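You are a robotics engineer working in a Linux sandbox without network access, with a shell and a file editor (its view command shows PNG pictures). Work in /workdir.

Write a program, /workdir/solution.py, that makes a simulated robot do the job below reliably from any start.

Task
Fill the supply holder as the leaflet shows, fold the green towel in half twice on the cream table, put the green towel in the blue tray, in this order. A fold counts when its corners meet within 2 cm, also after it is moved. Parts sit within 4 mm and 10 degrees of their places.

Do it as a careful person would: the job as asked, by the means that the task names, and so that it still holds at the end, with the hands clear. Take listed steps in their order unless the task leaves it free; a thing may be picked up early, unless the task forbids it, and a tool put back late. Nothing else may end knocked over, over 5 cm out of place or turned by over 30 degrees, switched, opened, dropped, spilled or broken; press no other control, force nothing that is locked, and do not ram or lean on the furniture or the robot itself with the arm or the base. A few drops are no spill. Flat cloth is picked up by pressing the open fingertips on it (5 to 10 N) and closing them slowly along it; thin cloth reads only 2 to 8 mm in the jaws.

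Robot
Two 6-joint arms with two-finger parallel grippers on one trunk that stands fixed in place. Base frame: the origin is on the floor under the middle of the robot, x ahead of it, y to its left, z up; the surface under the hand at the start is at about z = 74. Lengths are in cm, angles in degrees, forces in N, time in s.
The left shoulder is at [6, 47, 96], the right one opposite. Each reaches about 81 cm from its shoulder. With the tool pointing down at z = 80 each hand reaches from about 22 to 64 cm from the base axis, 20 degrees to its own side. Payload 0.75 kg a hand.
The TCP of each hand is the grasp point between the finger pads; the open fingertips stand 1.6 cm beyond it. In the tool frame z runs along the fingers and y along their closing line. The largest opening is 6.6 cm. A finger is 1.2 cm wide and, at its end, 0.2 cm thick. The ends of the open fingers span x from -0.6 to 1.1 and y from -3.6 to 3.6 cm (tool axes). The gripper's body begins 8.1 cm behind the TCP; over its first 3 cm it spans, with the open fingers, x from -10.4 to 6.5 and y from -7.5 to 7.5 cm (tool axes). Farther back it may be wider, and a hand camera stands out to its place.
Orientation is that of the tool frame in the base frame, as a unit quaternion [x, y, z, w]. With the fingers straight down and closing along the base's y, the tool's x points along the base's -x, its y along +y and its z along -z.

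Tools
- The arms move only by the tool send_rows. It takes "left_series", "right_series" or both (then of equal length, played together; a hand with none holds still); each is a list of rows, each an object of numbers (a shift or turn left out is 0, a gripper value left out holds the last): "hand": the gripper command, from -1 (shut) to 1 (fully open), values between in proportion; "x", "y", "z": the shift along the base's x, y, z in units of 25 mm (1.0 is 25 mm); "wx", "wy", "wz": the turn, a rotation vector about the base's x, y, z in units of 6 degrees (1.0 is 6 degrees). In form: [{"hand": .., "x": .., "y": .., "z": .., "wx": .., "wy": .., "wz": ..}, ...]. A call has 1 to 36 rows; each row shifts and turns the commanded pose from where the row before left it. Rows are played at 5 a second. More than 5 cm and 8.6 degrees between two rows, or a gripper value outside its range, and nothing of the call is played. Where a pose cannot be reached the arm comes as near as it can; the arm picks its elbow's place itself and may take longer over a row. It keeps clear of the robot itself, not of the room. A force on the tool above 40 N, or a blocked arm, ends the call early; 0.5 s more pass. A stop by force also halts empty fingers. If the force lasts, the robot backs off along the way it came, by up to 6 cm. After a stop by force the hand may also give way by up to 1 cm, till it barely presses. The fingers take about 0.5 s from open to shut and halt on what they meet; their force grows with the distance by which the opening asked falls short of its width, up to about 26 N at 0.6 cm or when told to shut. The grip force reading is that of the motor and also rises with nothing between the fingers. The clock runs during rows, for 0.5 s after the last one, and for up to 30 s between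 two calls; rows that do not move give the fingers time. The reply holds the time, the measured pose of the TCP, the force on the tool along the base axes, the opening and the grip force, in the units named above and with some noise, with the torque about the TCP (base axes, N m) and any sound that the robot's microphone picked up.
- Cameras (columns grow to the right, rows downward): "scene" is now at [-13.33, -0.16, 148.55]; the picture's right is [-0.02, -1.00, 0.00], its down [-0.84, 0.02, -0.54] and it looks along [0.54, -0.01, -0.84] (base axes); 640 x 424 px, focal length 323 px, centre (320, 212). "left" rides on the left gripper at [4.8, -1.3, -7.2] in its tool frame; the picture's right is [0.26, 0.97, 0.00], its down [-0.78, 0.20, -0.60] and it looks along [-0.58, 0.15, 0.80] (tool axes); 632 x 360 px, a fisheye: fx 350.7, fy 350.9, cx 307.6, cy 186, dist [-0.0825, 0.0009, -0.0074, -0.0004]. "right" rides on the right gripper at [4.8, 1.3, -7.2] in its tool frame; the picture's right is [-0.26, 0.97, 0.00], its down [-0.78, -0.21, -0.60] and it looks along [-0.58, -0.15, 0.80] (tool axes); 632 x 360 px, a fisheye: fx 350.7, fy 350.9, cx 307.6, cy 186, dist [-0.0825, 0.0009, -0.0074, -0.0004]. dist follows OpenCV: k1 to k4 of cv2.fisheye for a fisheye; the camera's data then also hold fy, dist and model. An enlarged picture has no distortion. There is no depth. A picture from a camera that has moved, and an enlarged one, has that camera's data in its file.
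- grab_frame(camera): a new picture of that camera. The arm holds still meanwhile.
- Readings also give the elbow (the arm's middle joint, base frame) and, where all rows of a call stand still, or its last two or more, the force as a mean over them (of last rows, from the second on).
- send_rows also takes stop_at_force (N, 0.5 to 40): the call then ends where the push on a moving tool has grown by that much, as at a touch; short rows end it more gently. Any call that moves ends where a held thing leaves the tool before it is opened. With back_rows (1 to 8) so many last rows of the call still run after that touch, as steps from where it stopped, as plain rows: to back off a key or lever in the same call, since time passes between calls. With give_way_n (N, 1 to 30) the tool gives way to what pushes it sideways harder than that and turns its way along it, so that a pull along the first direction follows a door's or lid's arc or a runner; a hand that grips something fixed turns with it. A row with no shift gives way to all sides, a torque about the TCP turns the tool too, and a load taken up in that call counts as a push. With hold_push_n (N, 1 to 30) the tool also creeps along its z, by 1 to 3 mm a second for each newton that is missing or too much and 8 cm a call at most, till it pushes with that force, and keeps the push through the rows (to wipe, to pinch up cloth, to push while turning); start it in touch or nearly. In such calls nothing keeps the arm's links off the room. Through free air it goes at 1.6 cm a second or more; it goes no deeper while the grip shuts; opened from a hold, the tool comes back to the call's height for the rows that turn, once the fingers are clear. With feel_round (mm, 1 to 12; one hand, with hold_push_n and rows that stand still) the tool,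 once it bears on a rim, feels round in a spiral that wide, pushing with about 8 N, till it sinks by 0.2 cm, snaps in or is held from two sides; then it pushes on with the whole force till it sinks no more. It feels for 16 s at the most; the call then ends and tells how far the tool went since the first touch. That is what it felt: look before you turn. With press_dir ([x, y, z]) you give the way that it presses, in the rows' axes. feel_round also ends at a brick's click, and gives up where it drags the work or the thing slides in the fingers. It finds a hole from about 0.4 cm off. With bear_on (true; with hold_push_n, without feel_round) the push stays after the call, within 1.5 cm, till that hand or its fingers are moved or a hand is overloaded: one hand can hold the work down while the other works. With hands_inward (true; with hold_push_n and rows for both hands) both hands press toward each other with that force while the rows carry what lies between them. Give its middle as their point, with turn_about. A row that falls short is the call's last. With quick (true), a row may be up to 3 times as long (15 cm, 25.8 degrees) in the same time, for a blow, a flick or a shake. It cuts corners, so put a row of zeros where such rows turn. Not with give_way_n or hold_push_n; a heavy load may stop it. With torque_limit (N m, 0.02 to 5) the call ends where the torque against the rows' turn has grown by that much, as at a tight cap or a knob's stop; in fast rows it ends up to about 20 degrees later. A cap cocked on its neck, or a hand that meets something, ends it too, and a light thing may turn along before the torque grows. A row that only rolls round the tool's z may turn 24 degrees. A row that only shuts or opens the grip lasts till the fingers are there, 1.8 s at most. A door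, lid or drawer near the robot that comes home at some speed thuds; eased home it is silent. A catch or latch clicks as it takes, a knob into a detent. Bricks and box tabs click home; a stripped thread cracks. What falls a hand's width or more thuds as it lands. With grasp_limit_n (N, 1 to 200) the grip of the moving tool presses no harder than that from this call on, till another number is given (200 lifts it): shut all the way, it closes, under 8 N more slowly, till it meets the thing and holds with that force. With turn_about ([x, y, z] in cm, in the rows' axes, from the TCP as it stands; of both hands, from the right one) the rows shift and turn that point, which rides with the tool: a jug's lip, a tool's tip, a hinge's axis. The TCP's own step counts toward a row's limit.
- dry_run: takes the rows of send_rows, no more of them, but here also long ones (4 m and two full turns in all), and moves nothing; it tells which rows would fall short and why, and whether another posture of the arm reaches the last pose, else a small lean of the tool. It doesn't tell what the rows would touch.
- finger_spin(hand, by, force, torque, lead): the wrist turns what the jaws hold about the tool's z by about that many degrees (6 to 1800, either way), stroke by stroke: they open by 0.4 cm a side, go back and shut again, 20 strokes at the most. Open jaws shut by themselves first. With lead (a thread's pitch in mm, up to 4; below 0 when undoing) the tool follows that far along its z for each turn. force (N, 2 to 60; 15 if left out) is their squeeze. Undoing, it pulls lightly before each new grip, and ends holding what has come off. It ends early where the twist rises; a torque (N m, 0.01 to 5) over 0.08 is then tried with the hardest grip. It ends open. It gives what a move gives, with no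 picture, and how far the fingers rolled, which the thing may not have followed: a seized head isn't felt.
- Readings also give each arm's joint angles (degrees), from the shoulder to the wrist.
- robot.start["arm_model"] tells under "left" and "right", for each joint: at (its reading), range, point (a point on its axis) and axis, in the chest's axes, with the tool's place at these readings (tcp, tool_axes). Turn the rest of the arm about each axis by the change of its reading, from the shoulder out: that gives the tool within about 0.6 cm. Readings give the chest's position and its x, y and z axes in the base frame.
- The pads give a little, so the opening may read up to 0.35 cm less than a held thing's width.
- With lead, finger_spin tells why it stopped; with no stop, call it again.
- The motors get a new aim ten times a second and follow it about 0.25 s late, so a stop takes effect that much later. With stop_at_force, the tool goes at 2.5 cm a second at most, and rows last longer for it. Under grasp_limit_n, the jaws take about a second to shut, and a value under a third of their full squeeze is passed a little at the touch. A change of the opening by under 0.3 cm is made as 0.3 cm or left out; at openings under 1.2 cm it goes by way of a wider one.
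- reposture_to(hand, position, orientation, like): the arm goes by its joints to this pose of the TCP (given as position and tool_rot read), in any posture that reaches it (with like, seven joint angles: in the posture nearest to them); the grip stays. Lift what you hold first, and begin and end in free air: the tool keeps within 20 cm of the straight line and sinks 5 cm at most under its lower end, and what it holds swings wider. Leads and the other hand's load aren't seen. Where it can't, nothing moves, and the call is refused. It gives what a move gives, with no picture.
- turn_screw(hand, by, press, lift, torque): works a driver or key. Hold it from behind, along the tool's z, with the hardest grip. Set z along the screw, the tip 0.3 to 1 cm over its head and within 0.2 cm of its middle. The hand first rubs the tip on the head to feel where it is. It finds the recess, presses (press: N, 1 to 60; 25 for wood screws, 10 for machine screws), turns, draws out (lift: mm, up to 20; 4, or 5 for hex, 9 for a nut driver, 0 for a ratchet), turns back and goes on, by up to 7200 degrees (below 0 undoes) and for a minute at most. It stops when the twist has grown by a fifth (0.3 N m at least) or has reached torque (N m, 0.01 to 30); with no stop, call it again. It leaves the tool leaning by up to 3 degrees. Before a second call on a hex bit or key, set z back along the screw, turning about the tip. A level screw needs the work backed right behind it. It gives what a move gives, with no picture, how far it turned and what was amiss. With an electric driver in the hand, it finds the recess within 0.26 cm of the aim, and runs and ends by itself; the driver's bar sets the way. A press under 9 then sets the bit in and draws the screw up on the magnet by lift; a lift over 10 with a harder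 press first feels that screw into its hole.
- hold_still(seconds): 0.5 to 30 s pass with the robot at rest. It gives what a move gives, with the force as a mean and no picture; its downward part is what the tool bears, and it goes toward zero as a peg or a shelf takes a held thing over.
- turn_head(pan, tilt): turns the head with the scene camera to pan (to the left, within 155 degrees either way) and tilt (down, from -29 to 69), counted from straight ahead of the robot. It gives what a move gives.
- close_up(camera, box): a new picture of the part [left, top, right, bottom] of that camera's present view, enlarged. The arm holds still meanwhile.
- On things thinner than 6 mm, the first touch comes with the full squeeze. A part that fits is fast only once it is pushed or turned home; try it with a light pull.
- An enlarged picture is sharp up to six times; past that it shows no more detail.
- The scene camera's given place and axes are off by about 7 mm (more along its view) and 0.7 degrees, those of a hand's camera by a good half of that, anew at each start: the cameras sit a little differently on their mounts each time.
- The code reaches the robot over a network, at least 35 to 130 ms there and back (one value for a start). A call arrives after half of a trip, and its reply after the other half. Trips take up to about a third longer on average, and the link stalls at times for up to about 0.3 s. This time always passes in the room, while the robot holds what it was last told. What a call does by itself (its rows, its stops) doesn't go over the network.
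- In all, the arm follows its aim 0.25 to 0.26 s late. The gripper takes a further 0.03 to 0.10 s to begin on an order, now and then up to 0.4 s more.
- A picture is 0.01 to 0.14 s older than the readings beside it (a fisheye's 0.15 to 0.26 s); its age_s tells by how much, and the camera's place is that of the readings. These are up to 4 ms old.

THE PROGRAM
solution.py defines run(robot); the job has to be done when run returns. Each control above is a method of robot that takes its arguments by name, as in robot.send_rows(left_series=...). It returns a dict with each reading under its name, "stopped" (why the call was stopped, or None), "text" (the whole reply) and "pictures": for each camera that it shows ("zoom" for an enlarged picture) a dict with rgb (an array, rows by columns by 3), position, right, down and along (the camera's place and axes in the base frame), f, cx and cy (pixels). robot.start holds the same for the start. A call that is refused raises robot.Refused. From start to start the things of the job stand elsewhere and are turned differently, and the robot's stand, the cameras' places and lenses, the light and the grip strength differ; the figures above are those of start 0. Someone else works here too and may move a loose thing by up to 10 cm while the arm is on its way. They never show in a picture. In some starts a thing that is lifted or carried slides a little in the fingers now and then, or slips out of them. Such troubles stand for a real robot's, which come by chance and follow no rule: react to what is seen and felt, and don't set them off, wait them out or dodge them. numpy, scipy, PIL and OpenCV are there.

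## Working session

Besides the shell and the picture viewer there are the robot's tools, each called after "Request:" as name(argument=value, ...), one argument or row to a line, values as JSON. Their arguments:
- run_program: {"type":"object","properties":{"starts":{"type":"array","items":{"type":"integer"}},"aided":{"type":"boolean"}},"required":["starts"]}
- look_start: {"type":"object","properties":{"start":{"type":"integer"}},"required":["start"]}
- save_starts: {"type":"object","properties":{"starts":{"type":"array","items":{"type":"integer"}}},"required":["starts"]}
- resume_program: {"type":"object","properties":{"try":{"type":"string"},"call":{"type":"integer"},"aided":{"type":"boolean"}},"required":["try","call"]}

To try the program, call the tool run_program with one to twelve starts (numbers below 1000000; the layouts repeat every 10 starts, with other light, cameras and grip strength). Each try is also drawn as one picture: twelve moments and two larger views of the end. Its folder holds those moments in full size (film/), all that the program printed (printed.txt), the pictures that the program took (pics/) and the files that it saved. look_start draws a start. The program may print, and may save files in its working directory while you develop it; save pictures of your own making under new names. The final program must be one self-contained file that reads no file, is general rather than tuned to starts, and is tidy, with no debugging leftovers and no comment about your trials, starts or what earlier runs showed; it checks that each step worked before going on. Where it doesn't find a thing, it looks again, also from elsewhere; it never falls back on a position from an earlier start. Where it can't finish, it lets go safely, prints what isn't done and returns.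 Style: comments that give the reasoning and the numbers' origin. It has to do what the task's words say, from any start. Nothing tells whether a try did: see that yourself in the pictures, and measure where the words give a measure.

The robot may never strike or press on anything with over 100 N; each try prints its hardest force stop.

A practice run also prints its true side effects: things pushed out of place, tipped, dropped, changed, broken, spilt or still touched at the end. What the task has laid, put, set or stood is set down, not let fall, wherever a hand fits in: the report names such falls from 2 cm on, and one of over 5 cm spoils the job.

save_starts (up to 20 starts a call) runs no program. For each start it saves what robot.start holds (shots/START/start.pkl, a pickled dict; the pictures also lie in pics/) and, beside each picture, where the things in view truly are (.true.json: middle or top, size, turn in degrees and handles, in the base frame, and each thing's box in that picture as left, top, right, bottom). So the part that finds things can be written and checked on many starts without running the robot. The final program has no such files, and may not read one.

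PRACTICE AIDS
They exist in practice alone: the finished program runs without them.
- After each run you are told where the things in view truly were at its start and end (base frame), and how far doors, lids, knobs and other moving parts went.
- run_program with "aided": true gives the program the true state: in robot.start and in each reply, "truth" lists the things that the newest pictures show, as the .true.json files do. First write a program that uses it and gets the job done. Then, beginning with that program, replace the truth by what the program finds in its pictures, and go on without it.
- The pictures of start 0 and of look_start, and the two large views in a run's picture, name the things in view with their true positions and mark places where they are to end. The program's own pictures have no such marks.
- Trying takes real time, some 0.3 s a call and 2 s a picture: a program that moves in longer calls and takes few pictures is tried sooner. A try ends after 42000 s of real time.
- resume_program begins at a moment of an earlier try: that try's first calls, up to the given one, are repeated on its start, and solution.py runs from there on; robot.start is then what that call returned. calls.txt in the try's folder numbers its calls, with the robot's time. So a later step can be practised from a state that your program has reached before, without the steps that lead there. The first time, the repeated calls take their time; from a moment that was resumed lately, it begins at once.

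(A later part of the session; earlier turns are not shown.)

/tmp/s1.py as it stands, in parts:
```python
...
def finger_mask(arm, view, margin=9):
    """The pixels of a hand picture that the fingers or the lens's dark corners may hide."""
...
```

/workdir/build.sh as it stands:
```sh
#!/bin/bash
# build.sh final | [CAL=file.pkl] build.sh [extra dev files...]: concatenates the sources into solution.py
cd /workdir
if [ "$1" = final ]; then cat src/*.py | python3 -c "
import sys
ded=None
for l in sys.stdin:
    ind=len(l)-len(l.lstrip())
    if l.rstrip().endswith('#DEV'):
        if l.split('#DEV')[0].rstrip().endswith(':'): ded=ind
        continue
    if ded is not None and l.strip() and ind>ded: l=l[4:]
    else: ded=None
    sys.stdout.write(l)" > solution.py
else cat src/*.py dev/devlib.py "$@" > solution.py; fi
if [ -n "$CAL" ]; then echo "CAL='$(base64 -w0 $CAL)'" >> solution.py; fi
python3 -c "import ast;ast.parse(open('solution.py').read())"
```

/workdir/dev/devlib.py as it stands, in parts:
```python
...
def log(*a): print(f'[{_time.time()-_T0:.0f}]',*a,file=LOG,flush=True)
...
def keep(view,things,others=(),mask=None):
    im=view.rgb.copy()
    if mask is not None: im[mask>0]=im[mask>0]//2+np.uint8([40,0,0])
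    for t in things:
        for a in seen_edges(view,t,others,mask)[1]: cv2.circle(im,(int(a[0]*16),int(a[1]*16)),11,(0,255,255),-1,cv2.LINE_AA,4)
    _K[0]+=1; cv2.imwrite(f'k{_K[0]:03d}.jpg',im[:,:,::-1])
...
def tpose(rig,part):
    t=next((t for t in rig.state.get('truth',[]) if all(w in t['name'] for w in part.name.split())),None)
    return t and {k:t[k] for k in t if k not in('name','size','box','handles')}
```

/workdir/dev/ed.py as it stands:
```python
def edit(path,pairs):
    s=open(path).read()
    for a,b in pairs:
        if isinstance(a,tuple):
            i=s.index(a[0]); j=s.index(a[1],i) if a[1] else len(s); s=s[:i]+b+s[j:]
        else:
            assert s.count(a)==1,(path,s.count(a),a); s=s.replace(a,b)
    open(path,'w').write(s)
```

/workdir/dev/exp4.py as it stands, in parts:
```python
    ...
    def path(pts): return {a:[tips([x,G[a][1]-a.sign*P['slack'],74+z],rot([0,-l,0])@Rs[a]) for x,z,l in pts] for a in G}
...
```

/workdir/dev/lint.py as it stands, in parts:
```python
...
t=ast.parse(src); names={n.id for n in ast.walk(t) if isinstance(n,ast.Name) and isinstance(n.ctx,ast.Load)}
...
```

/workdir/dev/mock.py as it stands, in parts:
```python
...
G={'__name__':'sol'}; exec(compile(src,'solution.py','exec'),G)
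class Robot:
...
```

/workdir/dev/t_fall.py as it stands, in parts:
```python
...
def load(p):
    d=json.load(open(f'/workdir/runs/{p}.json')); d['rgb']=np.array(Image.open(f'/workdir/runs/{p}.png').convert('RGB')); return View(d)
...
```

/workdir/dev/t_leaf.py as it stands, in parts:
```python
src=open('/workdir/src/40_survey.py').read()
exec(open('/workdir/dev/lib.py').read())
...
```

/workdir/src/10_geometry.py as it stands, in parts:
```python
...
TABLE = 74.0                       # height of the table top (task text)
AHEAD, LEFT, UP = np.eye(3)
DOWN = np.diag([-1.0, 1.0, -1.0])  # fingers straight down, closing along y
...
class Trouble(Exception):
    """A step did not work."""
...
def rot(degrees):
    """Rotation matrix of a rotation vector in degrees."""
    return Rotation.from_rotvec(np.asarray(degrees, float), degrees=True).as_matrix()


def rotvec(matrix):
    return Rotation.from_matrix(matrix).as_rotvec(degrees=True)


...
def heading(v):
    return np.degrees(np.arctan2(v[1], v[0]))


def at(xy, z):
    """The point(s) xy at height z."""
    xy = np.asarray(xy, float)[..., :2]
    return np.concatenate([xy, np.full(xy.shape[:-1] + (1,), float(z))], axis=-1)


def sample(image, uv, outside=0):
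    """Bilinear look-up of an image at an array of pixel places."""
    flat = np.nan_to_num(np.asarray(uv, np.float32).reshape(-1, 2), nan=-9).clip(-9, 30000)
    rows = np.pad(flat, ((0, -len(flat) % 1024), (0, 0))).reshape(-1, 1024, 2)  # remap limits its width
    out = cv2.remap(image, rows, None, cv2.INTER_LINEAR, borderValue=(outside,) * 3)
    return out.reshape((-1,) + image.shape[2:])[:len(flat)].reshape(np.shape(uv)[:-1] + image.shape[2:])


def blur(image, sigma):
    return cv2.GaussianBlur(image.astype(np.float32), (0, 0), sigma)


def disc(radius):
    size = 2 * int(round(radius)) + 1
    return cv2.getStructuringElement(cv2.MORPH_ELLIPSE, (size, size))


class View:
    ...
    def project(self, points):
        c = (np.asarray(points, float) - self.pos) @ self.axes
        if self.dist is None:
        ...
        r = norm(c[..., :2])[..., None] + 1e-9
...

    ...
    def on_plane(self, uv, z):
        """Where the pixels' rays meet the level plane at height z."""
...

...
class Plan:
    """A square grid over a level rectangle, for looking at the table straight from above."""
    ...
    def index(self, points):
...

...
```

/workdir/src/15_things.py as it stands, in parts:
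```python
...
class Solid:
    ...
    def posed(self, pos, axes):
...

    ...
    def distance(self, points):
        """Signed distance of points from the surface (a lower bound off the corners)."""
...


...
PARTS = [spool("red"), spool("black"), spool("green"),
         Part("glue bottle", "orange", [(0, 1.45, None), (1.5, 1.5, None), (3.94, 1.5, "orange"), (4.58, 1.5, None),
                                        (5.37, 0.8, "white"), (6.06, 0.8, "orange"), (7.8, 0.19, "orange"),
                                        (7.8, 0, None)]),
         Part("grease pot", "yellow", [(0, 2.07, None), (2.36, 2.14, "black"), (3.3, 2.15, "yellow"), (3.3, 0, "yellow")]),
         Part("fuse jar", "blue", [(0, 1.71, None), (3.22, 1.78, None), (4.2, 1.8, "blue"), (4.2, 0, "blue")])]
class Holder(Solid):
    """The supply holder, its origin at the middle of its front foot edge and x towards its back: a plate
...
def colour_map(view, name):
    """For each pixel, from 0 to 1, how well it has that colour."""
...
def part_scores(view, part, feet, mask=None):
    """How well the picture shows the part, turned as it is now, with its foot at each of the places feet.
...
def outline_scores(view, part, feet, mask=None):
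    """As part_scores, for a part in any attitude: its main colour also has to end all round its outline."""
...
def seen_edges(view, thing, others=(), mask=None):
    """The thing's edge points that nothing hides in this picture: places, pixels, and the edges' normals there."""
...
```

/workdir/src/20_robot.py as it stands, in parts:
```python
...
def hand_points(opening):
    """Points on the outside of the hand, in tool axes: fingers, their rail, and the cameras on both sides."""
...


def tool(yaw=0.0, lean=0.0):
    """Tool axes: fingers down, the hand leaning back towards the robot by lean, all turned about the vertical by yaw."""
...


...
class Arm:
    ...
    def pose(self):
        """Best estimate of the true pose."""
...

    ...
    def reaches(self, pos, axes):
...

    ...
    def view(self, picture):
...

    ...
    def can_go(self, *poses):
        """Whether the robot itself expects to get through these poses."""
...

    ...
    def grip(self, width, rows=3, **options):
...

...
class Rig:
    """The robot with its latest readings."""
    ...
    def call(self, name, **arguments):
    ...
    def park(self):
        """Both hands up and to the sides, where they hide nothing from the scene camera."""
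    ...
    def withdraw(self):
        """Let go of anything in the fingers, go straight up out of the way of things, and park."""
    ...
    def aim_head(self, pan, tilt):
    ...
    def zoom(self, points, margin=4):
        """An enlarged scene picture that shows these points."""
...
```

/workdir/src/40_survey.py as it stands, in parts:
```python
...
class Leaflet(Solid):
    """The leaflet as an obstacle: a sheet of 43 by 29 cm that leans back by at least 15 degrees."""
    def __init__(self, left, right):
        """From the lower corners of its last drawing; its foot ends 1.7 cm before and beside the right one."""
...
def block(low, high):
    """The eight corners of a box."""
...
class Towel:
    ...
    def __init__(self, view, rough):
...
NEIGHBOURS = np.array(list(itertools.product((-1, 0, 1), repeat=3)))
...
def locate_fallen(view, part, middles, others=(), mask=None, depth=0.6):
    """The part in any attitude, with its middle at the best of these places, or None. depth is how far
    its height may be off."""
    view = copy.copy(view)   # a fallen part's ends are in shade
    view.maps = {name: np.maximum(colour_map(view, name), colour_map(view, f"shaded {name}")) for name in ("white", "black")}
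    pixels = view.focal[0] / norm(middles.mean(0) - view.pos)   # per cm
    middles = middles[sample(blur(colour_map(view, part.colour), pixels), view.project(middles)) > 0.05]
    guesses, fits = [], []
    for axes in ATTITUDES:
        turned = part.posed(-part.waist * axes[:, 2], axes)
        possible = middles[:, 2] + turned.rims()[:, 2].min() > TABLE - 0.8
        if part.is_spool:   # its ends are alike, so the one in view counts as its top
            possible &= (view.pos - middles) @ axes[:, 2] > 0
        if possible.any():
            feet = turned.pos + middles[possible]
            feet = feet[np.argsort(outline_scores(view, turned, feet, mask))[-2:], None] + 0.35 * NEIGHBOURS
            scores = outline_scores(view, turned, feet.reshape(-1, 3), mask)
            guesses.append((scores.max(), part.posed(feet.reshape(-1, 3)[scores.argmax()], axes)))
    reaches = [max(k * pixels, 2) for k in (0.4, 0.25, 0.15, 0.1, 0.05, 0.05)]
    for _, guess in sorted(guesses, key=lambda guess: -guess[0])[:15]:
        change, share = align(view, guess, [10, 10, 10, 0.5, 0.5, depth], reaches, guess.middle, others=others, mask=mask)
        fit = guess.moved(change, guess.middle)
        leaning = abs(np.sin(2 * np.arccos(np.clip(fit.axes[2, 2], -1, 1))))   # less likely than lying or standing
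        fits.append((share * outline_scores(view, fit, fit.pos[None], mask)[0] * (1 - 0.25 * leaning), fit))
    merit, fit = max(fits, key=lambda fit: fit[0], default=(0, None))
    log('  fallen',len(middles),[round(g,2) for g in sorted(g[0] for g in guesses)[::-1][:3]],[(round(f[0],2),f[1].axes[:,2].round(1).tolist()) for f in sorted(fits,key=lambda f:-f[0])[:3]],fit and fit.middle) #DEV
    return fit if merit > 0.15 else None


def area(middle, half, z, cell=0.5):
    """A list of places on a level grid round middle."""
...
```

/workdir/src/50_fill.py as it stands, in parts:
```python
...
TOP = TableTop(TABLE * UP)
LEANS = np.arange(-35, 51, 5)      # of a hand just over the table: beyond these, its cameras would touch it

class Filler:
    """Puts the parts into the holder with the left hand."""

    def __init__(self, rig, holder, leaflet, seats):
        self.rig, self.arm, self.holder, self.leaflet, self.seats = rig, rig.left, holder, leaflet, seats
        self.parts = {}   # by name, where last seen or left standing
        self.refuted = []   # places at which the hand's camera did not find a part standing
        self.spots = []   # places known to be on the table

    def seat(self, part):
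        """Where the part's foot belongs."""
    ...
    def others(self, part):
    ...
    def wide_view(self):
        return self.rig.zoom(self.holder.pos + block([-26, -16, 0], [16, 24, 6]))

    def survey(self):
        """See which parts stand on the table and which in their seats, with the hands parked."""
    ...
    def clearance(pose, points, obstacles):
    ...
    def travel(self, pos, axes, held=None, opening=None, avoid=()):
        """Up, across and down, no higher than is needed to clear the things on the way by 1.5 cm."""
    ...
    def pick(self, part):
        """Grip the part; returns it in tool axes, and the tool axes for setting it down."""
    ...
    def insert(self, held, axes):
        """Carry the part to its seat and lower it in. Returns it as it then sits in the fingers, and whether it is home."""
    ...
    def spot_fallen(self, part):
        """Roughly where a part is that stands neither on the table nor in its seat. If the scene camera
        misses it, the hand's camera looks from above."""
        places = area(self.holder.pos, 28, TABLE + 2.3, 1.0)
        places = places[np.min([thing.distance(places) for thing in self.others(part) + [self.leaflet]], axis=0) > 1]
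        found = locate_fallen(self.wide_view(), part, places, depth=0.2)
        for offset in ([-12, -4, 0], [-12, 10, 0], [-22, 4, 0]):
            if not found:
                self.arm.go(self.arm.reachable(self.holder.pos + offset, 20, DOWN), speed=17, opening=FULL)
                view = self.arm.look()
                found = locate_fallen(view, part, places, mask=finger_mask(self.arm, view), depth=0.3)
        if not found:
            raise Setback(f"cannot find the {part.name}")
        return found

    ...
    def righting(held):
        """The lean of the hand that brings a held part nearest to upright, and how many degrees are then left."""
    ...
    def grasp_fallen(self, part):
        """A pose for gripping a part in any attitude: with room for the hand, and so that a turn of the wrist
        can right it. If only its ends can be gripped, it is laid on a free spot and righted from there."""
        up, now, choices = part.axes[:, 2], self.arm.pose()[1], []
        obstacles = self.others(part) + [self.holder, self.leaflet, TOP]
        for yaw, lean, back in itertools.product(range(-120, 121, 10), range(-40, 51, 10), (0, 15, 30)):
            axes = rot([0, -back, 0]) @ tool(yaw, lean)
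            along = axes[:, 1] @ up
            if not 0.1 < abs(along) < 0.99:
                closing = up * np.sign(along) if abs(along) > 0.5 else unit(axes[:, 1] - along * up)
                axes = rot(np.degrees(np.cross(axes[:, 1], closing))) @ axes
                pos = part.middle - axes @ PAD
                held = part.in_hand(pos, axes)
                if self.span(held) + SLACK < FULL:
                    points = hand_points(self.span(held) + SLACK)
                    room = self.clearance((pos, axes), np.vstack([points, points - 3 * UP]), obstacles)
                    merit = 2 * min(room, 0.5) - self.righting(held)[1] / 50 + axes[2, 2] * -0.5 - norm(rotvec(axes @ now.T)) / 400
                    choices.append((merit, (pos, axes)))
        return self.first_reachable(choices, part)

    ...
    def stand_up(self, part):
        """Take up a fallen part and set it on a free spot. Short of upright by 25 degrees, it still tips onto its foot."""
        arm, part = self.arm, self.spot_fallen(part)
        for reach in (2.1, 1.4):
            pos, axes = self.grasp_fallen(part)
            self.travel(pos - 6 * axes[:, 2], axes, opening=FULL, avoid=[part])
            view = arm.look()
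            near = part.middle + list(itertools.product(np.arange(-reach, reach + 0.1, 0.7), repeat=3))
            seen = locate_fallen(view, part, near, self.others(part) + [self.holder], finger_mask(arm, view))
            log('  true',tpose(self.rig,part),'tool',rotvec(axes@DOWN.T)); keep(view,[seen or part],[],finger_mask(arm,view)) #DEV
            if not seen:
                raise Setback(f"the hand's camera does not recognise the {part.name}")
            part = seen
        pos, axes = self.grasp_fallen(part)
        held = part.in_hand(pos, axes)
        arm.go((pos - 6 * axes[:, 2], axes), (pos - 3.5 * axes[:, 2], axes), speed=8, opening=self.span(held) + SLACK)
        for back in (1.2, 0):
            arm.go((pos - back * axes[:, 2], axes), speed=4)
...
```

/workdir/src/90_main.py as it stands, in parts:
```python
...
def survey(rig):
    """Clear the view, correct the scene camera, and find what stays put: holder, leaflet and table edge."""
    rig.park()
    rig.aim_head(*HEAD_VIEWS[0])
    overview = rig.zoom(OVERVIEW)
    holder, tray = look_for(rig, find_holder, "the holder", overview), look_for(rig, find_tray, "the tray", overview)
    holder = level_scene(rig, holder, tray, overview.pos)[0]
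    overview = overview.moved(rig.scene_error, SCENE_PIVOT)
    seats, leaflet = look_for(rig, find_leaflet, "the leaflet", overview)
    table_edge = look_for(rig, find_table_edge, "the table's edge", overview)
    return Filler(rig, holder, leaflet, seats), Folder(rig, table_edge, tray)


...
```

View /tmp/m1.jpg

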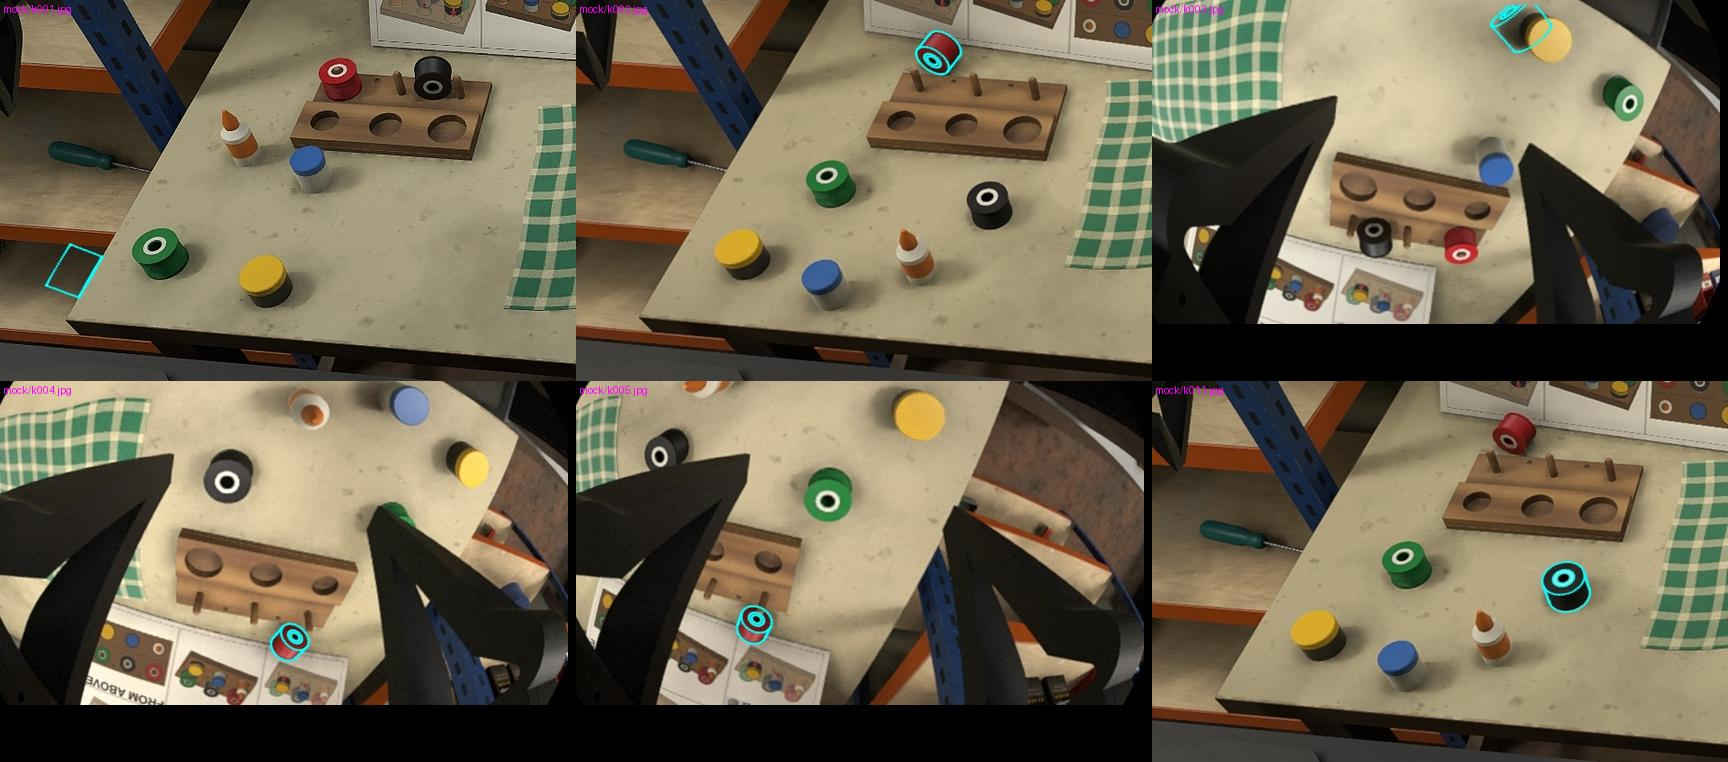

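```bash
cd /workdir && cat > /tmp/t6.py <<'EOF'
import sys; sys.path.insert(0,'/workdir/dev')
from t_fall import *
ims=[]
for p,c in (('091_start423/pics/147_zoom',(481,87)),('091_start423/pics/135_left',(248,262))):
    v=load(p); m=v.on_plane(np.array(c,float),TABLE+3); print(m)
    pl=Plan(m-3,m+3,1.0,TABLE+2.3).points.reshape(-1,3)
    f=locate_fallen(v,PARTS[1],pl,depth=0.6)
    w=copy.copy(v); w.maps={name: np.maximum(colour_map(v, name), colour_map(v, f"shaded {name}")) for name in ("white", "black")}
    if f: print(part_scores(w,f,f.pos[None]),outline_scores(w,f,f.pos[None]))
    u,r=c; im=v.rgb.copy()
    for a in seen_edges(v,f)[1] if f else []: im[int(a[1]),int(a[0])]=(0,255,255)
    ims.append(np.vstack([im[r-40:r+40,u-40:u+40]]+[np.dstack([colour_map(w,n)[r-40:r+40,u-40:u+40]*255]*3).astype(np.uint8) for n in ('white','black')]))
cv2.imwrite('/tmp/m2.png',cv2.resize(np.hstack(ims),None,fx=3,fy=3,interpolation=cv2.INTER_NEAREST)[:,:,::-1])
EOF
python3 /tmp/t6.py | sed 's/np.float64//g'
```

```text
[59.96 30.31 77.  ]
  fallen 41 [(0.79), (0.7), (0.57)] [((0.68), [-1.0, -0.2, -0.0]), ((0.68), [-1.0, -0.2, -0.0]), ((0.67), [-1.0, -0.2, -0.0])] [60.72 30.65 76.29]
[0.91] [0.77]
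[57.71 31.87 77.  ]
  fallen 36 [(0.59), (0.57), (0.5)] [((0.41), [-1.0, -0.2, 0.1]), ((0.4), [-1.0, -0.2, 0.1]), ((0.38), [-1.0, -0.2, 0.1])] [58.85 31.9  76.23]
[0.74] [0.59]
```

View /tmp/m2.png

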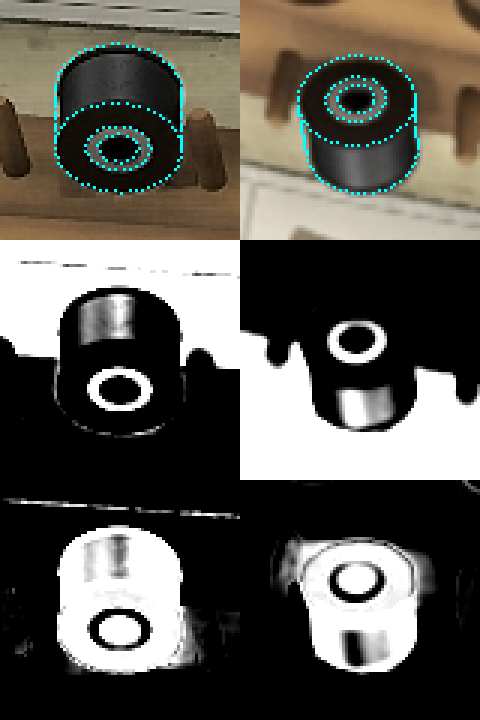

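```bash
cd /workdir && cat > /tmp/e4.py <<'EOF'
import sys; sys.path.insert(0,'/workdir/dev')
from ed import edit
edit('src/40_survey.py',[
('''    middles = middles[sample(blur(colour_map(view, part.colour), pixels), view.project(middles)) > 0.05]
''','''    shade = colour_map(view, part.colour) * (1 if mask is None else 1 - mask)
    spots = sample(cv2.dilate(blur(shade, pixels) - blur(shade, 3 * pixels), disc(1.7 * pixels)), view.project(middles))
    middles = middles[spots > max(0.6 * spots.max(), 0.05)]   # near a patch of its colour that is about its size
'''),
("[-2:], None] + 0.35 * NEIGHBOURS","[-3:], None] + 0.3 * NEIGHBOURS"),
])
edit('dev/t_fall.py',[("1.0,TABLE+2.3","0.6,TABLE+2.3")])
EOF
python3 /tmp/e4.py; ./build.sh >/dev/null; python3 dev/t_fall.py | sed 's/np.float64//g'
```

```text
  fallen 329 [(0.74), (0.71), (0.61)] [((0.66), [-1.0, -0.2, -0.0]), ((0.65), [-1.0, -0.2, -0.0]), ((0.24), [0.4, 0.1, 0.9])] [60.47 30.54 76.55]
091_start423/pics/147_zoom 1 1.1148009300231934
  fallen 125 [(0.93), (0.84), (0.75)] [((0.62), [-1.0, 0.2, -0.0]), ((0.59), [-1.0, 0.2, -0.0]), ((0.5), [-1.0, 0.3, -0.0])] [62.57 41.34 76.54]
091_start421/pics/104_zoom 0 0.9639956951141357
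  fallen 277 [(0.69), (0.69), (0.68)] [((0.2), [-1.0, -0.3, -0.1]), ((0.12), [-0.5, -0.9, 0.0]), ((0.11), [-0.5, -0.7, 0.5])] [30.27 39.2  76.11]
091_start423/pics/135_left 1 1.2274770736694336
  fallen 196 [(0.92), (0.89), (0.7)] [((0.79), [-1.0, 0.1, 0.0]), ((0.71), [-1.0, 0.1, 0.0]), ((0.43), [-1.0, 0.0, 0.0])] [62.54 43.56 75.72]
091_start421/pics/091_left 0 1.1186566352844238
  fallen 138 [(0.88), (0.88), (0.69)] [((0.77), [-1.0, 0.1, 0.0]), ((0.74), [-1.0, 0.1, -0.0]), ((0.72), [-1.0, 0.1, -0.0])] [64.12 43.45 76.3 ]
091_start421/pics/094_left 0 1.0272679328918457
  fallen 166 [(0.98), (0.77), (0.74)] [((0.79), [-0.0, 0.0, 1.0]), ((0.2), [-0.8, -0.6, -0.0]), ((0.2), [-0.8, -0.5, -0.0])] [49.22 50.06 76.01]
091_start423/pics/147_zoom 3 1.3867559432983398
  fallen 98 [(0.98), (0.83), (0.73)] [((0.67), [-0.0, -0.0, 1.0]), ((0.29), [-0.4, -0.3, 0.9]), ((0.24), [0.0, -0.4, 0.9])] [31.19 40.44 76.26]
091_start423/pics/147_zoom 4 1.2064709663391113
  fallen 146 [(1.0), (1.0), (0.99)] [((0.78), [-0.0, -0.0, 1.0]), ((0.55), [-0.8, -0.6, 0.0]), ((0.5), [-0.5, -0.3, 0.8])] [45.76 40.69 75.93]
091_start423/pics/147_zoom 5 1.090296745300293
  fallen 114 [(0.97), (0.68), (0.66)] [((0.71), [-0.0, 0.0, 1.0]), ((0.23), [0.5, -0.9, -0.0]), ((0.23), [-0.3, 0.0, 0.9])] [33.45 52.1  76.2 ]
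091_start423/pics/147_zoom 2 0.9514603614807129
  fallen 339 [(0.99), (0.82), (0.81)] [((0.78), [0.0, 0.0, 1.0]), ((0.15), [-0.2, 1.0, 0.0]), ((0.15), [-0.4, -0.9, 0.0])] [38.32 35.44 75.43]
091_start423/pics/031_left 0 1.1088056564331055
  fallen 204 [(0.97), (0.73), (0.73)] [((0.59), [0.0, -0.0, 1.0]), ((0.21), [-0.0, -0.3, 0.9]), ((0.17), [-0.7, -0.4, -0.6])] [39.76 29.01 76.55]
091_start421/pics/104_zoom 1 0.6712779998779297
  fallen 100 [(1.0), (1.0), (1.0)] [((0.63), [0.0, 0.0, 1.0]), ((0.53), [-0.4, -0.4, 0.9]), ((0.43), [-0.7, -0.7, 0.2])] [28.86 42.64 76.22]
091_start421/pics/104_zoom 5 0.7029190063476562
```

```bash
cd /workdir; cat dev/mock.py; cat dev/fs.sh
```

```text
"""Smoke test of solution.py's cloth steps with a kinematic dummy robot (no physics)."""
import pickle,os,copy,sys,numpy as np
from scipy.spatial.transform import Rotation as Ro
src=open('/workdir/solution.py').read(); start=pickle.load(open('/workdir/shots/1/start.pkl','rb'))
os.makedirs('/tmp/mock',exist_ok=True); os.chdir('/tmp/mock')
G={'__name__':'sol'}; exec(compile(src,'solution.py','exec'),G)
class Robot:
    class Refused(Exception): pass
    def __init__(s):
        s.start=start; s.st={k:copy.deepcopy(v) for k,v in start.items() if k!='pictures'}; s.n=0
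        s.st['truth']=[dict(name='green towel',own_corners=np.zeros((4,3)).tolist(),top_z=75,lies_open=1),dict(name='blue tray',centre=[45,-33,75])]
    def reply(s,**k): s.n+=1; return dict(s.st,stopped=None,text='',**k)
    def send_rows(s,left_series=None,right_series=None,**o):
        for side,rows in (('left',left_series),('right',right_series)):
            if rows is None: continue
            assert 1<=len(rows)<=36,len(rows)
            for r in rows:
                d=np.array([r.get(k,0) for k in 'xyz'])*2.5; w=np.array([r.get(k,0) for k in('wx','wy','wz')])*6
                assert np.isfinite(d).all() and np.linalg.norm(d)<=5 and np.linalg.norm(w)<=8.6,(d,w)
                s.st[side+'_position']=(s.st[side+'_position']+d).tolist()
                s.st[side+'_tool_rot']=(Ro.from_rotvec(np.radians(w))*Ro.from_quat(s.st[side+'_tool_rot'])).as_quat().tolist()
                if 'hand' in r: assert -1<=r['hand']<=1; s.st[side+'_grip_width']=max(0.6,(r['hand']+1)*3.3)
        return s.reply()
    def dry_run(s,**k): return s.reply()
    def hold_still(s,**k): return s.reply()
    def turn_head(s,**k): return s.reply()
    def grab_frame(s,camera): return s.reply(pictures={camera:start['pictures'][camera]})
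    def close_up(s,camera,box): return s.reply(pictures={'zoom':start['pictures'][camera]})
real=G['Folder'].find
G['Folder'].find=lambda self,size,what,*a,**k: G['look_for'](self.rig,G['find_towel'],'towel')
G['sight_towel']=G['sight_thing']=lambda *a,**k: True
G['first_sighting']=G['check_unmoved']=lambda *a,**k: None
G['Arm'].rows=lambda self,steps:[G['row'](s) for s in steps]
G['Folder'].check_stowed=lambda s: None
def survey(rig):
    rig.aim_head(0,55); ov=rig.zoom(G['OVERVIEW']); tray=G['look_for'](rig,G['find_tray'],'tray')
    class F:
        def __init__(s): s.arm,s.rig=rig.left,rig
        def calibrate(s): pass
        def fill(s): pass
    return F(),G['Folder'](rig,30,tray)
G['survey']=survey
r=Robot(); G['run'](r); print('mock ok, calls',r.n)
#!/bin/bash
# fill summary of run number $1
for r in /workdir/runs/$1_*; do echo $r; tail -3 $r/printed.txt 2>/dev/null | cut -c1-200; python3 - $r/log.txt <<'P'
import sys,re
out='';n=0
for l in open(sys.argv[1]):
    l=re.sub(r'^\[\d+\] ','',l.rstrip()); l=re.sub(r' +',' ',l)
    if l.startswith('=='): out+='\n'+l[3:8]; n=0
    elif l.startswith(' step'): n+=1
    elif l.startswith(' foot') and n: out+=f' n={n} '+l[6:l.index('true')]+'t'+l[l.rindex(',')+1:-1]; n=0
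    elif l.startswith(' RETRY') or l.startswith('SETB'): out+=' '+l
    elif re.match(r'\w+ \w+ \(array',l): out+=' |'+l[l.index('])')-5:].replace('])','')
print(out.strip())
P
done
```

```bash
cd /workdir && cat > /tmp/e5.py <<'EOF'
import sys; sys.path.insert(0,'/workdir/dev')
from ed import edit
edit('src/50_fill.py',[
('''    def __init__(self, rig, holder, leaflet, seats):
        self.rig, self.arm, self.holder, self.leaflet, self.seats = rig, rig.left, holder, leaflet, seats
''','''    def __init__(self, rig, holder, leaflet, seats, table_edge):
        self.rig, self.arm, self.holder, self.leaflet, self.seats = rig, rig.left, holder, leaflet, seats
        self.table_edge = table_edge
'''),
('''        return self.rig.zoom(self.holder.pos + block([-26, -16, 0], [16, 24, 6]))''','''        return self.rig.zoom(self.holder.pos + AROUND)'''),
('''LEANS = np.arange''','''AROUND = block([-26, -16, 0], [16, 24, 6])   # from the holder: the corner of the table that is kept for the supplies
LEANS = np.arange'''),
('''        places = area(self.holder.pos, 28, TABLE + 2.3, 1.0)
        places = places[np.min([thing.distance(places) for thing in self.others(part) + [self.leaflet]], axis=0) > 1]
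''','''        places = Plan(self.holder.pos + AROUND[0], self.holder.pos + AROUND[-1], 0.6, TABLE + 2.3).points.reshape(-1, 3)
        room = np.min([thing.distance(places) for thing in self.others(part) + [self.leaflet]], axis=0)
        places = places[(room > 1) & (places[:, 0] > self.table_edge)]
'''),
("- self.righting(held)[1] / 50 + axes[2, 2] * -0.5 - norm","- self.righting(held)[1] / 50 - axes[2, 2] / 2 - norm"),
("log('  true',tpose(self.rig,part),'tool',rotvec(axes@DOWN.T)); keep(view,[seen or part],[],finger_mask(arm,view))","log('  true',tpose(self.rig,part),'tool',rotvec(axes@DOWN.T)); keep(view,[seen or part],[],finger_mask(arm,view)); saveview2(view,self,part)"),
])
edit('src/40_survey.py',[("merit > 0.15","merit > 0.2")])
edit('src/90_main.py',[("Filler(rig, holder, leaflet, seats)","Filler(rig, holder, leaflet, seats, table_edge)")])
EOF
python3 /tmp/e5.py
cat >> dev/devlib.py <<'EOF'
FV=[]
def saveview2(v,f,part):
    pk=lambda t:(type(t).__name__,getattr(t,'name',None),t.pos,t.axes)
    FV.append(dict(view={n:x for n,x in v.__dict__.items() if n!='maps'},width=f.arm.width,part=pk(part),others=[pk(t) for t in f.others(part)+[f.holder,f.leaflet]],truth=tpose(f.rig,part))); _pickle.dump(FV,open('fv.pkl','wb'))
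EOF
cat > dev/exp57.py <<'EOF'
_run=run
def run(robot):
    if 'truth' not in robot.start: return _run(robot)
    rng=np.random.default_rng(int(abs(robot.start['left_position'][0]*1e4+robot.start['pictures']['scene']['rgb'].sum())))
    import traceback
    def fill(s):
        for part in [PARTS[rng.integers(3)]]+[PARTS[i] for i in rng.permutation([3,4,5])]:
            log('==',part.name)
            try:
                if part.name not in s.parts: continue
                held,place=s.pick(s.parts[part.name])
                tcp,R=s.arm.pose(); f=rng.choice([0.2,0.5,0.8,1.0]); a=rng.uniform(0,360)
                goal=at(tcp+f*(s.seat(part)-tcp),TABLE+8.5)
                for a in a+np.arange(0,360,30):
                    R2=rot(rot([0,0,a])@AHEAD*48)@tool(heading(-R[:,0]),0)
                    if s.arm.reaches(goal,R2) and (goal-20*R2[:,2])[1]<58 and s.clearance((goal,R2),hand_points(6),s.others(part)+[s.holder,s.leaflet,TOP])>1 and s.arm.can_go((goal,R2)): break
                else: R2=R
                s.travel(goal,R2,held); s.arm.grip(s.arm.width+1.5); s.rig.call('hold_still',seconds=1.5)
                s.rig.withdraw(); s.survey(); log('DROPPED',f,a%360,tpose(s.rig,part))
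                for k in range(3):
                    if part.name in s.parts: break
                    try: s.stand_up(part)
                    except Setback as e: log('SETBACK',e)
                    s.rig.withdraw(); s.survey(); log('AFTER',k,part.name in s.parts,tpose(s.rig,part))
            except Exception as e:
                log('EXC',traceback.format_exc()); s.rig.withdraw(); s.survey()
        raise Trouble('fill only')
    Filler.fill=fill
    _run(robot)
EOF
cat > dev/mock2.py <<'EOF'
src=open('/workdir/dev/mock.py').read(); exec(src[:src.index("real=G[")]); import time
globals().update({k:v for k,v in G.items() if not k.startswith('__')}); G['log']=print; G['keep']=G['saveview2']=lambda *a:None
G['Arm'].rows=lambda self,steps:[G['row'](s) for s in steps]
for k,mid,ax in ((1,[60.5,30.5,77.0],[0,-90,0]),(0,[62.6,41.4,76.2],[0,-90,0]),(3,[40,40,75.5],[90,0,0]),(4,[40,30,76.15],[0,90,0]),(5,[42,45,76.1],[180,0,0]),(3,[42,40,75.5],[0,90,0]),(3,[42,40,75.5],[0,-90,0])):
    r=Robot(); rig=Rig(r); rig.aim_head(0,55); rig.park(); holder=Holder([49,36,74]); leaf=Leaflet(np.array([68.,20,74]),np.array([68.,0,74]))
    f=Filler(rig,holder,leaf,{},25); f.spots=[np.array(p,float) for p in ([35,40,74],[40,30,74],[42,48,74])]
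    p=PARTS[k]; R=rot(ax); p=p.posed(np.array(mid)-p.waist*R[:,2],R); G['locate_fallen']=lambda *a,**k:p
    Filler.check_grip=lambda *a:None; t=time.time(); print('---',p.name,ax)
    try: f.stand_up(PARTS[k])
    except Setback as e: print('SETBACK',e)
    print(time.time()-t)
EOF
./build.sh dev/exp57.py; python3 dev/lint.py; python3 dev/mock.py | tail -1; python3 dev/mock2.py | grep -v "travel\|true"
```

```text
undefined {'CAL'}
unused ['st', 'fold_err', 'tpart', 'loadcal', 'saveview', 'after', 'cloth_only', 'rel']
self? set()
mock ok, calls 155
--- black spool [0, -90, 0]
  regrip 0.6 4.4 [0. 0. 0.] tool [  0. -50.   0.] (np.int64(-35), np.float64(4.999999999999919))
  stood [0.  0.  0.8] [42.5  48.   76.19] [ 0. 35.  0.]
0.5121164321899414
--- red spool [0, -90, 0]
  regrip 0.6 4.4 [0. 0. 0.] tool [  0. -30.   0.] (np.int64(-35), np.float64(24.999999999999943))
  stood [-0.   0.   0.8] [35.5  40.   76.78] [ 0. 35.  0.]
0.5455381870269775
--- glue bottle [90, 0, 0]
  regrip 0.6 3.0 [0. 0. 0.] tool [ 31.3   31.3  -85.99] (np.int64(50), np.float64(8.537736462515939e-07))
  stood [0.  0.  0.8] [35.08 40.45 77.44] [-43.31 -36.34 -92.88]
0.493746280670166
--- grease pot [0, 90, 0]
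  regrip 0.6 4.3 [0. 0. 0.] tool [ 0. 30.  0.] (np.int64(50), np.float64(9.999999999999902))
  stood [ 0.  -0.   0.8] [39.57 29.84 76.53] [  8.72 -49.48  18.71]
0.45960116386413574
--- fuse jar [180, 0, 0]
  regrip 0.6 3.6 [0. 0. 0.] tool [-3.49 39.9   9.59] (np.int64(50), np.float64(90.00000000000001))
  stood [0.  0.  0.8] [39.57 29.84 76.32] [  8.72 -49.48  18.71]
1.7862989902496338
--- glue bottle [0, 90, 0]
  regrip 0.6 3.0 [0. 0. 0.] tool [ 0. 40.  0.] (np.int64(50), np.float64(0.0))
  stood [0.  0.  0.8] [39.57 29.84 77.44] [  8.72 -49.48  18.71]
0.40252685546875
--- glue bottle [0, -90, 0]
  regrip 0.6 3.0 [0. 0. 0.] tool [  0. -55.   0.] (np.int64(-35), np.float64(0.0))
  stood [0.  0.  0.8] [35.5 40.  77.4] [ 0. 35.  0.]
0.38529038429260254
```

Request:
run_program(
  starts=[400,401,402,403],
  aided=true,
)

```text
start 400: the program ran to its end; ended at 148 s after 105 calls; force stops 0; side effects: none; picture: runs/092_start400/film.png
truly, at the start (base frame, cm): green wire spool middle [43.4, 43.1, 75.5], turned -92.0 degrees; red wire spool middle [40.3, 54.5, 75.5], turned -176.0 degrees; black wire spool middle [36.3, 27.5, 75.5], turned -26.0 degrees; glue bottle middle [49.8, 50.3, 77.9], turned -51.0 degrees; blue fuse jar middle [36.3, 34.7, 76.1], turned -118.0 degrees; yellow grease pot middle [34.6, 42.6, 75.6], turned 12.0 degrees; green towel middle [42.1, 2.2, 74.1], its own corners [[26.1, 21.8, 74.1], [29.5, -18.2, 74.1], [57.2, -16.9, 74.1], [53.8, 23.0, 74.1]], 100% lying open; cream table top [60.0, 1.5, 74.0], turned -90.0 degrees; towel tray top [45.0, -33.0, 74.4], turned -90.0 degrees; blue tray middle [45.0, -33.0, 75.7], turned -90.0 degrees; leaflet middle [75.4, 29.7, 87.3], turned -102.0 degrees
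truly, at the end (base frame, cm): green wire spool middle [42.9, 42.2, 75.5], turned -91.0 degrees; red wire spool middle [46.4, 45.5, 76.3], turned 96.0 degrees; black wire spool middle [36.3, 27.5, 75.5], turned -26.0 degrees; glue bottle middle [49.8, 57.0, 75.5], turned 146.0 degrees; blue fuse jar middle [40.7, 54.5, 76.1], turned -113.0 degrees; yellow grease pot middle [50.9, 27.9, 77.6], turned 3.0 degrees; green towel middle [42.1, 2.2, 74.1], its own corners [[26.1, 21.8, 74.1], [29.5, -18.2, 74.1], [57.2, -16.9, 74.1], [53.8, 23.0, 74.1]], 100% lying open; cream table top [60.0, 1.5, 74.0], turned -90.0 degrees; towel tray top [45.0, -33.0, 74.4], turned -90.0 degrees; blue tray middle [45.0, -33.0, 75.7], turned -90.0 degrees
Stopped: fill only. Not done: fill the holder; fold the towel once; fold it again; put it in the tray.

start 401: the program ran to its end; ended at 287 s after 207 calls; force stops 1, the hardest at 42 N; side effects: none; picture: runs/092_start401/film.png
truly, at the start (base frame, cm): green wire spool middle [42.2, 47.9, 75.5], turned -106.0 degrees; red wire spool middle [43.5, 39.5, 75.5], turned 169.0 degrees; black wire spool middle [41.1, 29.8, 75.5], turned 156.0 degrees; glue bottle middle [32.7, 34.9, 77.9], turned -107.0 degrees; blue fuse jar middle [29.2, 43.0, 76.1], turned 176.0 degrees; yellow grease pot middle [32.2, 53.2, 75.6], turned 138.0 degrees; green towel middle [50.4, 0.6, 74.1], its own corners [[35.0, 20.6, 74.1], [37.2, -19.4, 74.1], [64.9, -19.0, 74.1], [62.7, 21.1, 74.1]], 100% lying open; cream table top [60.0, 1.5, 74.0], turned -90.0 degrees; towel tray top [45.0, -33.0, 74.4], turned -90.0 degrees; leaflet middle [76.0, 32.2, 87.3], turned -95.0 degrees
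truly, at the end (base frame, cm): green wire spool middle [45.5, 46.9, 75.5], turned -98.0 degrees; red wire spool middle [40.6, 39.0, 75.5], turned 28.0 degrees; black wire spool middle [41.1, 29.8, 75.5], turned 156.0 degrees; glue bottle middle [35.9, 45.6, 77.9], turned -39.0 degrees; blue fuse jar middle [44.2, 34.2, 75.8], turned 80.0 degrees; yellow grease pot middle [32.3, 53.3, 75.6], turned 178.0 degrees; green towel middle [50.4, 0.6, 74.1], its own corners [[35.0, 20.6, 74.1], [37.2, -19.4, 74.1], [64.9, -19.0, 74.1], [62.7, 21.1, 74.1]], 100% lying open; cream table top [60.0, 1.5, 74.0], turned -90.0 degrees; towel tray top [45.0, -33.0, 74.4], turned -90.0 degrees; blue tray middle [45.0, -33.0, 75.7], turned -90.0 degrees
Stopped: fill only. Not done: fill the holder; fold the towel once; fold it again; put it in the tray.

start 402: the program ran to its end; ended at 197 s after 142 calls; force stops 0; side effects: none; picture: runs/092_start402/film.png
truly, at the start (base frame, cm): green wire spool middle [55.9, 51.4, 75.5], turned 69.0 degrees; red wire spool middle [49.5, 28.3, 75.5], turned -66.0 degrees; black wire spool middle [38.4, 42.5, 75.5], turned -151.0 degrees; glue bottle middle [38.4, 33.8, 77.9], turned 65.0 degrees; blue fuse jar middle [33.7, 53.8, 76.1], turned 80.0 degrees; yellow grease pot middle [43.2, 53.1, 75.6], turned -28.0 degrees; green towel middle [51.9, 0.5, 74.1], its own corners [[34.6, 18.9, 74.1], [40.8, -20.8, 74.1], [68.3, -17.5, 74.1], [62.1, 22.1, 74.1]], 100% lying open; cream table top [65.0, 1.5, 74.0], turned -90.0 degrees; towel tray top [50.0, -33.0, 74.4], turned -90.0 degrees; blue tray middle [50.0, -33.0, 75.7], turned -90.0 degrees; leaflet middle [80.6, 33.0, 87.3], turned -103.0 degrees
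truly, at the end (base frame, cm): green wire spool middle [55.9, 51.4, 75.5], turned 69.0 degrees; red wire spool middle [49.5, 28.3, 75.5], turned -66.0 degrees; black wire spool middle [38.4, 42.5, 75.5], turned -151.0 degrees; glue bottle middle [48.4, 47.3, 77.9], turned 32.0 degrees; blue fuse jar middle [46.4, 40.4, 76.1], turned 89.0 degrees; yellow grease pot middle [51.8, 39.1, 76.6], turned -45.0 degrees; green towel middle [51.9, 0.5, 74.1], its own corners [[34.6, 18.9, 74.1], [40.8, -20.8, 74.1], [68.3, -17.5, 74.1], [62.1, 22.1, 74.1]], 100% lying open; cream table top [65.0, 1.5, 74.0], turned -90.0 degrees; towel tray top [50.0, -33.0, 74.4], turned -90.0 degrees
Stopped: fill only. Not done: fill the holder; fold the towel once; fold it again; put it in the tray.

start 403: the program ran to its end; ended at 306 s after 208 calls; force stops 0; side effects: none; picture: runs/092_start403/film.png
truly, at the start (base frame, cm): green wire spool middle [32.6, 54.3, 75.5], turned -175.0 degrees; red wire spool middle [37.7, 35.2, 75.5], turned -91.0 degrees; black wire spool middle [39.2, 27.8, 75.5], turned 89.0 degrees; glue bottle middle [47.2, 51.1, 77.9], turned -42.0 degrees; blue fuse jar middle [44.4, 42.1, 76.1], turned -132.0 degrees; yellow grease pot middle [30.3, 42.2, 75.6], turned -99.0 degrees; green towel middle [46.2, -1.3, 74.1], its own corners [[30.3, 18.3, 74.1], [33.5, -21.7, 74.1], [61.2, -20.5, 74.1], [58.0, 19.5, 74.1]], 100% lying open; cream table top [60.0, 1.5, 74.0], turned -90.0 degrees; towel tray top [45.0, -33.0, 74.4], turned -90.0 degrees; blue tray middle [45.0, -33.0, 75.7], turned -90.0 degrees
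truly, at the end (base frame, cm): green wire spool middle [40.1, 52.3, 75.5], turned 122.0 degrees; red wire spool middle [37.9, 35.1, 75.5], turned -91.0 degrees; black wire spool middle [39.2, 27.8, 75.5], turned 89.0 degrees; glue bottle middle [62.9, 99.1, 46.4], turned 20.0 degrees; blue fuse jar middle [41.2, 39.1, 76.1], turned -64.0 degrees; yellow grease pot middle [37.0, 48.3, 76.1], turned -105.0 degrees; green towel middle [46.2, -1.3, 74.1], its own corners [[30.3, 18.3, 74.1], [33.5, -21.7, 74.1], [61.2, -20.5, 74.1], [58.0, 19.5, 74.1]], 100% lying open; cream table top [60.0, 1.5, 74.0], turned -90.0 degrees; towel tray top [45.0, -33.0, 74.4], turned -90.0 degrees; blue tray middle [45.0, -33.0, 75.7], turned -90.0 degrees
Stopped: fill only. Not done: fill the holder; fold the towel once; fold it again; put it in the tray.
```

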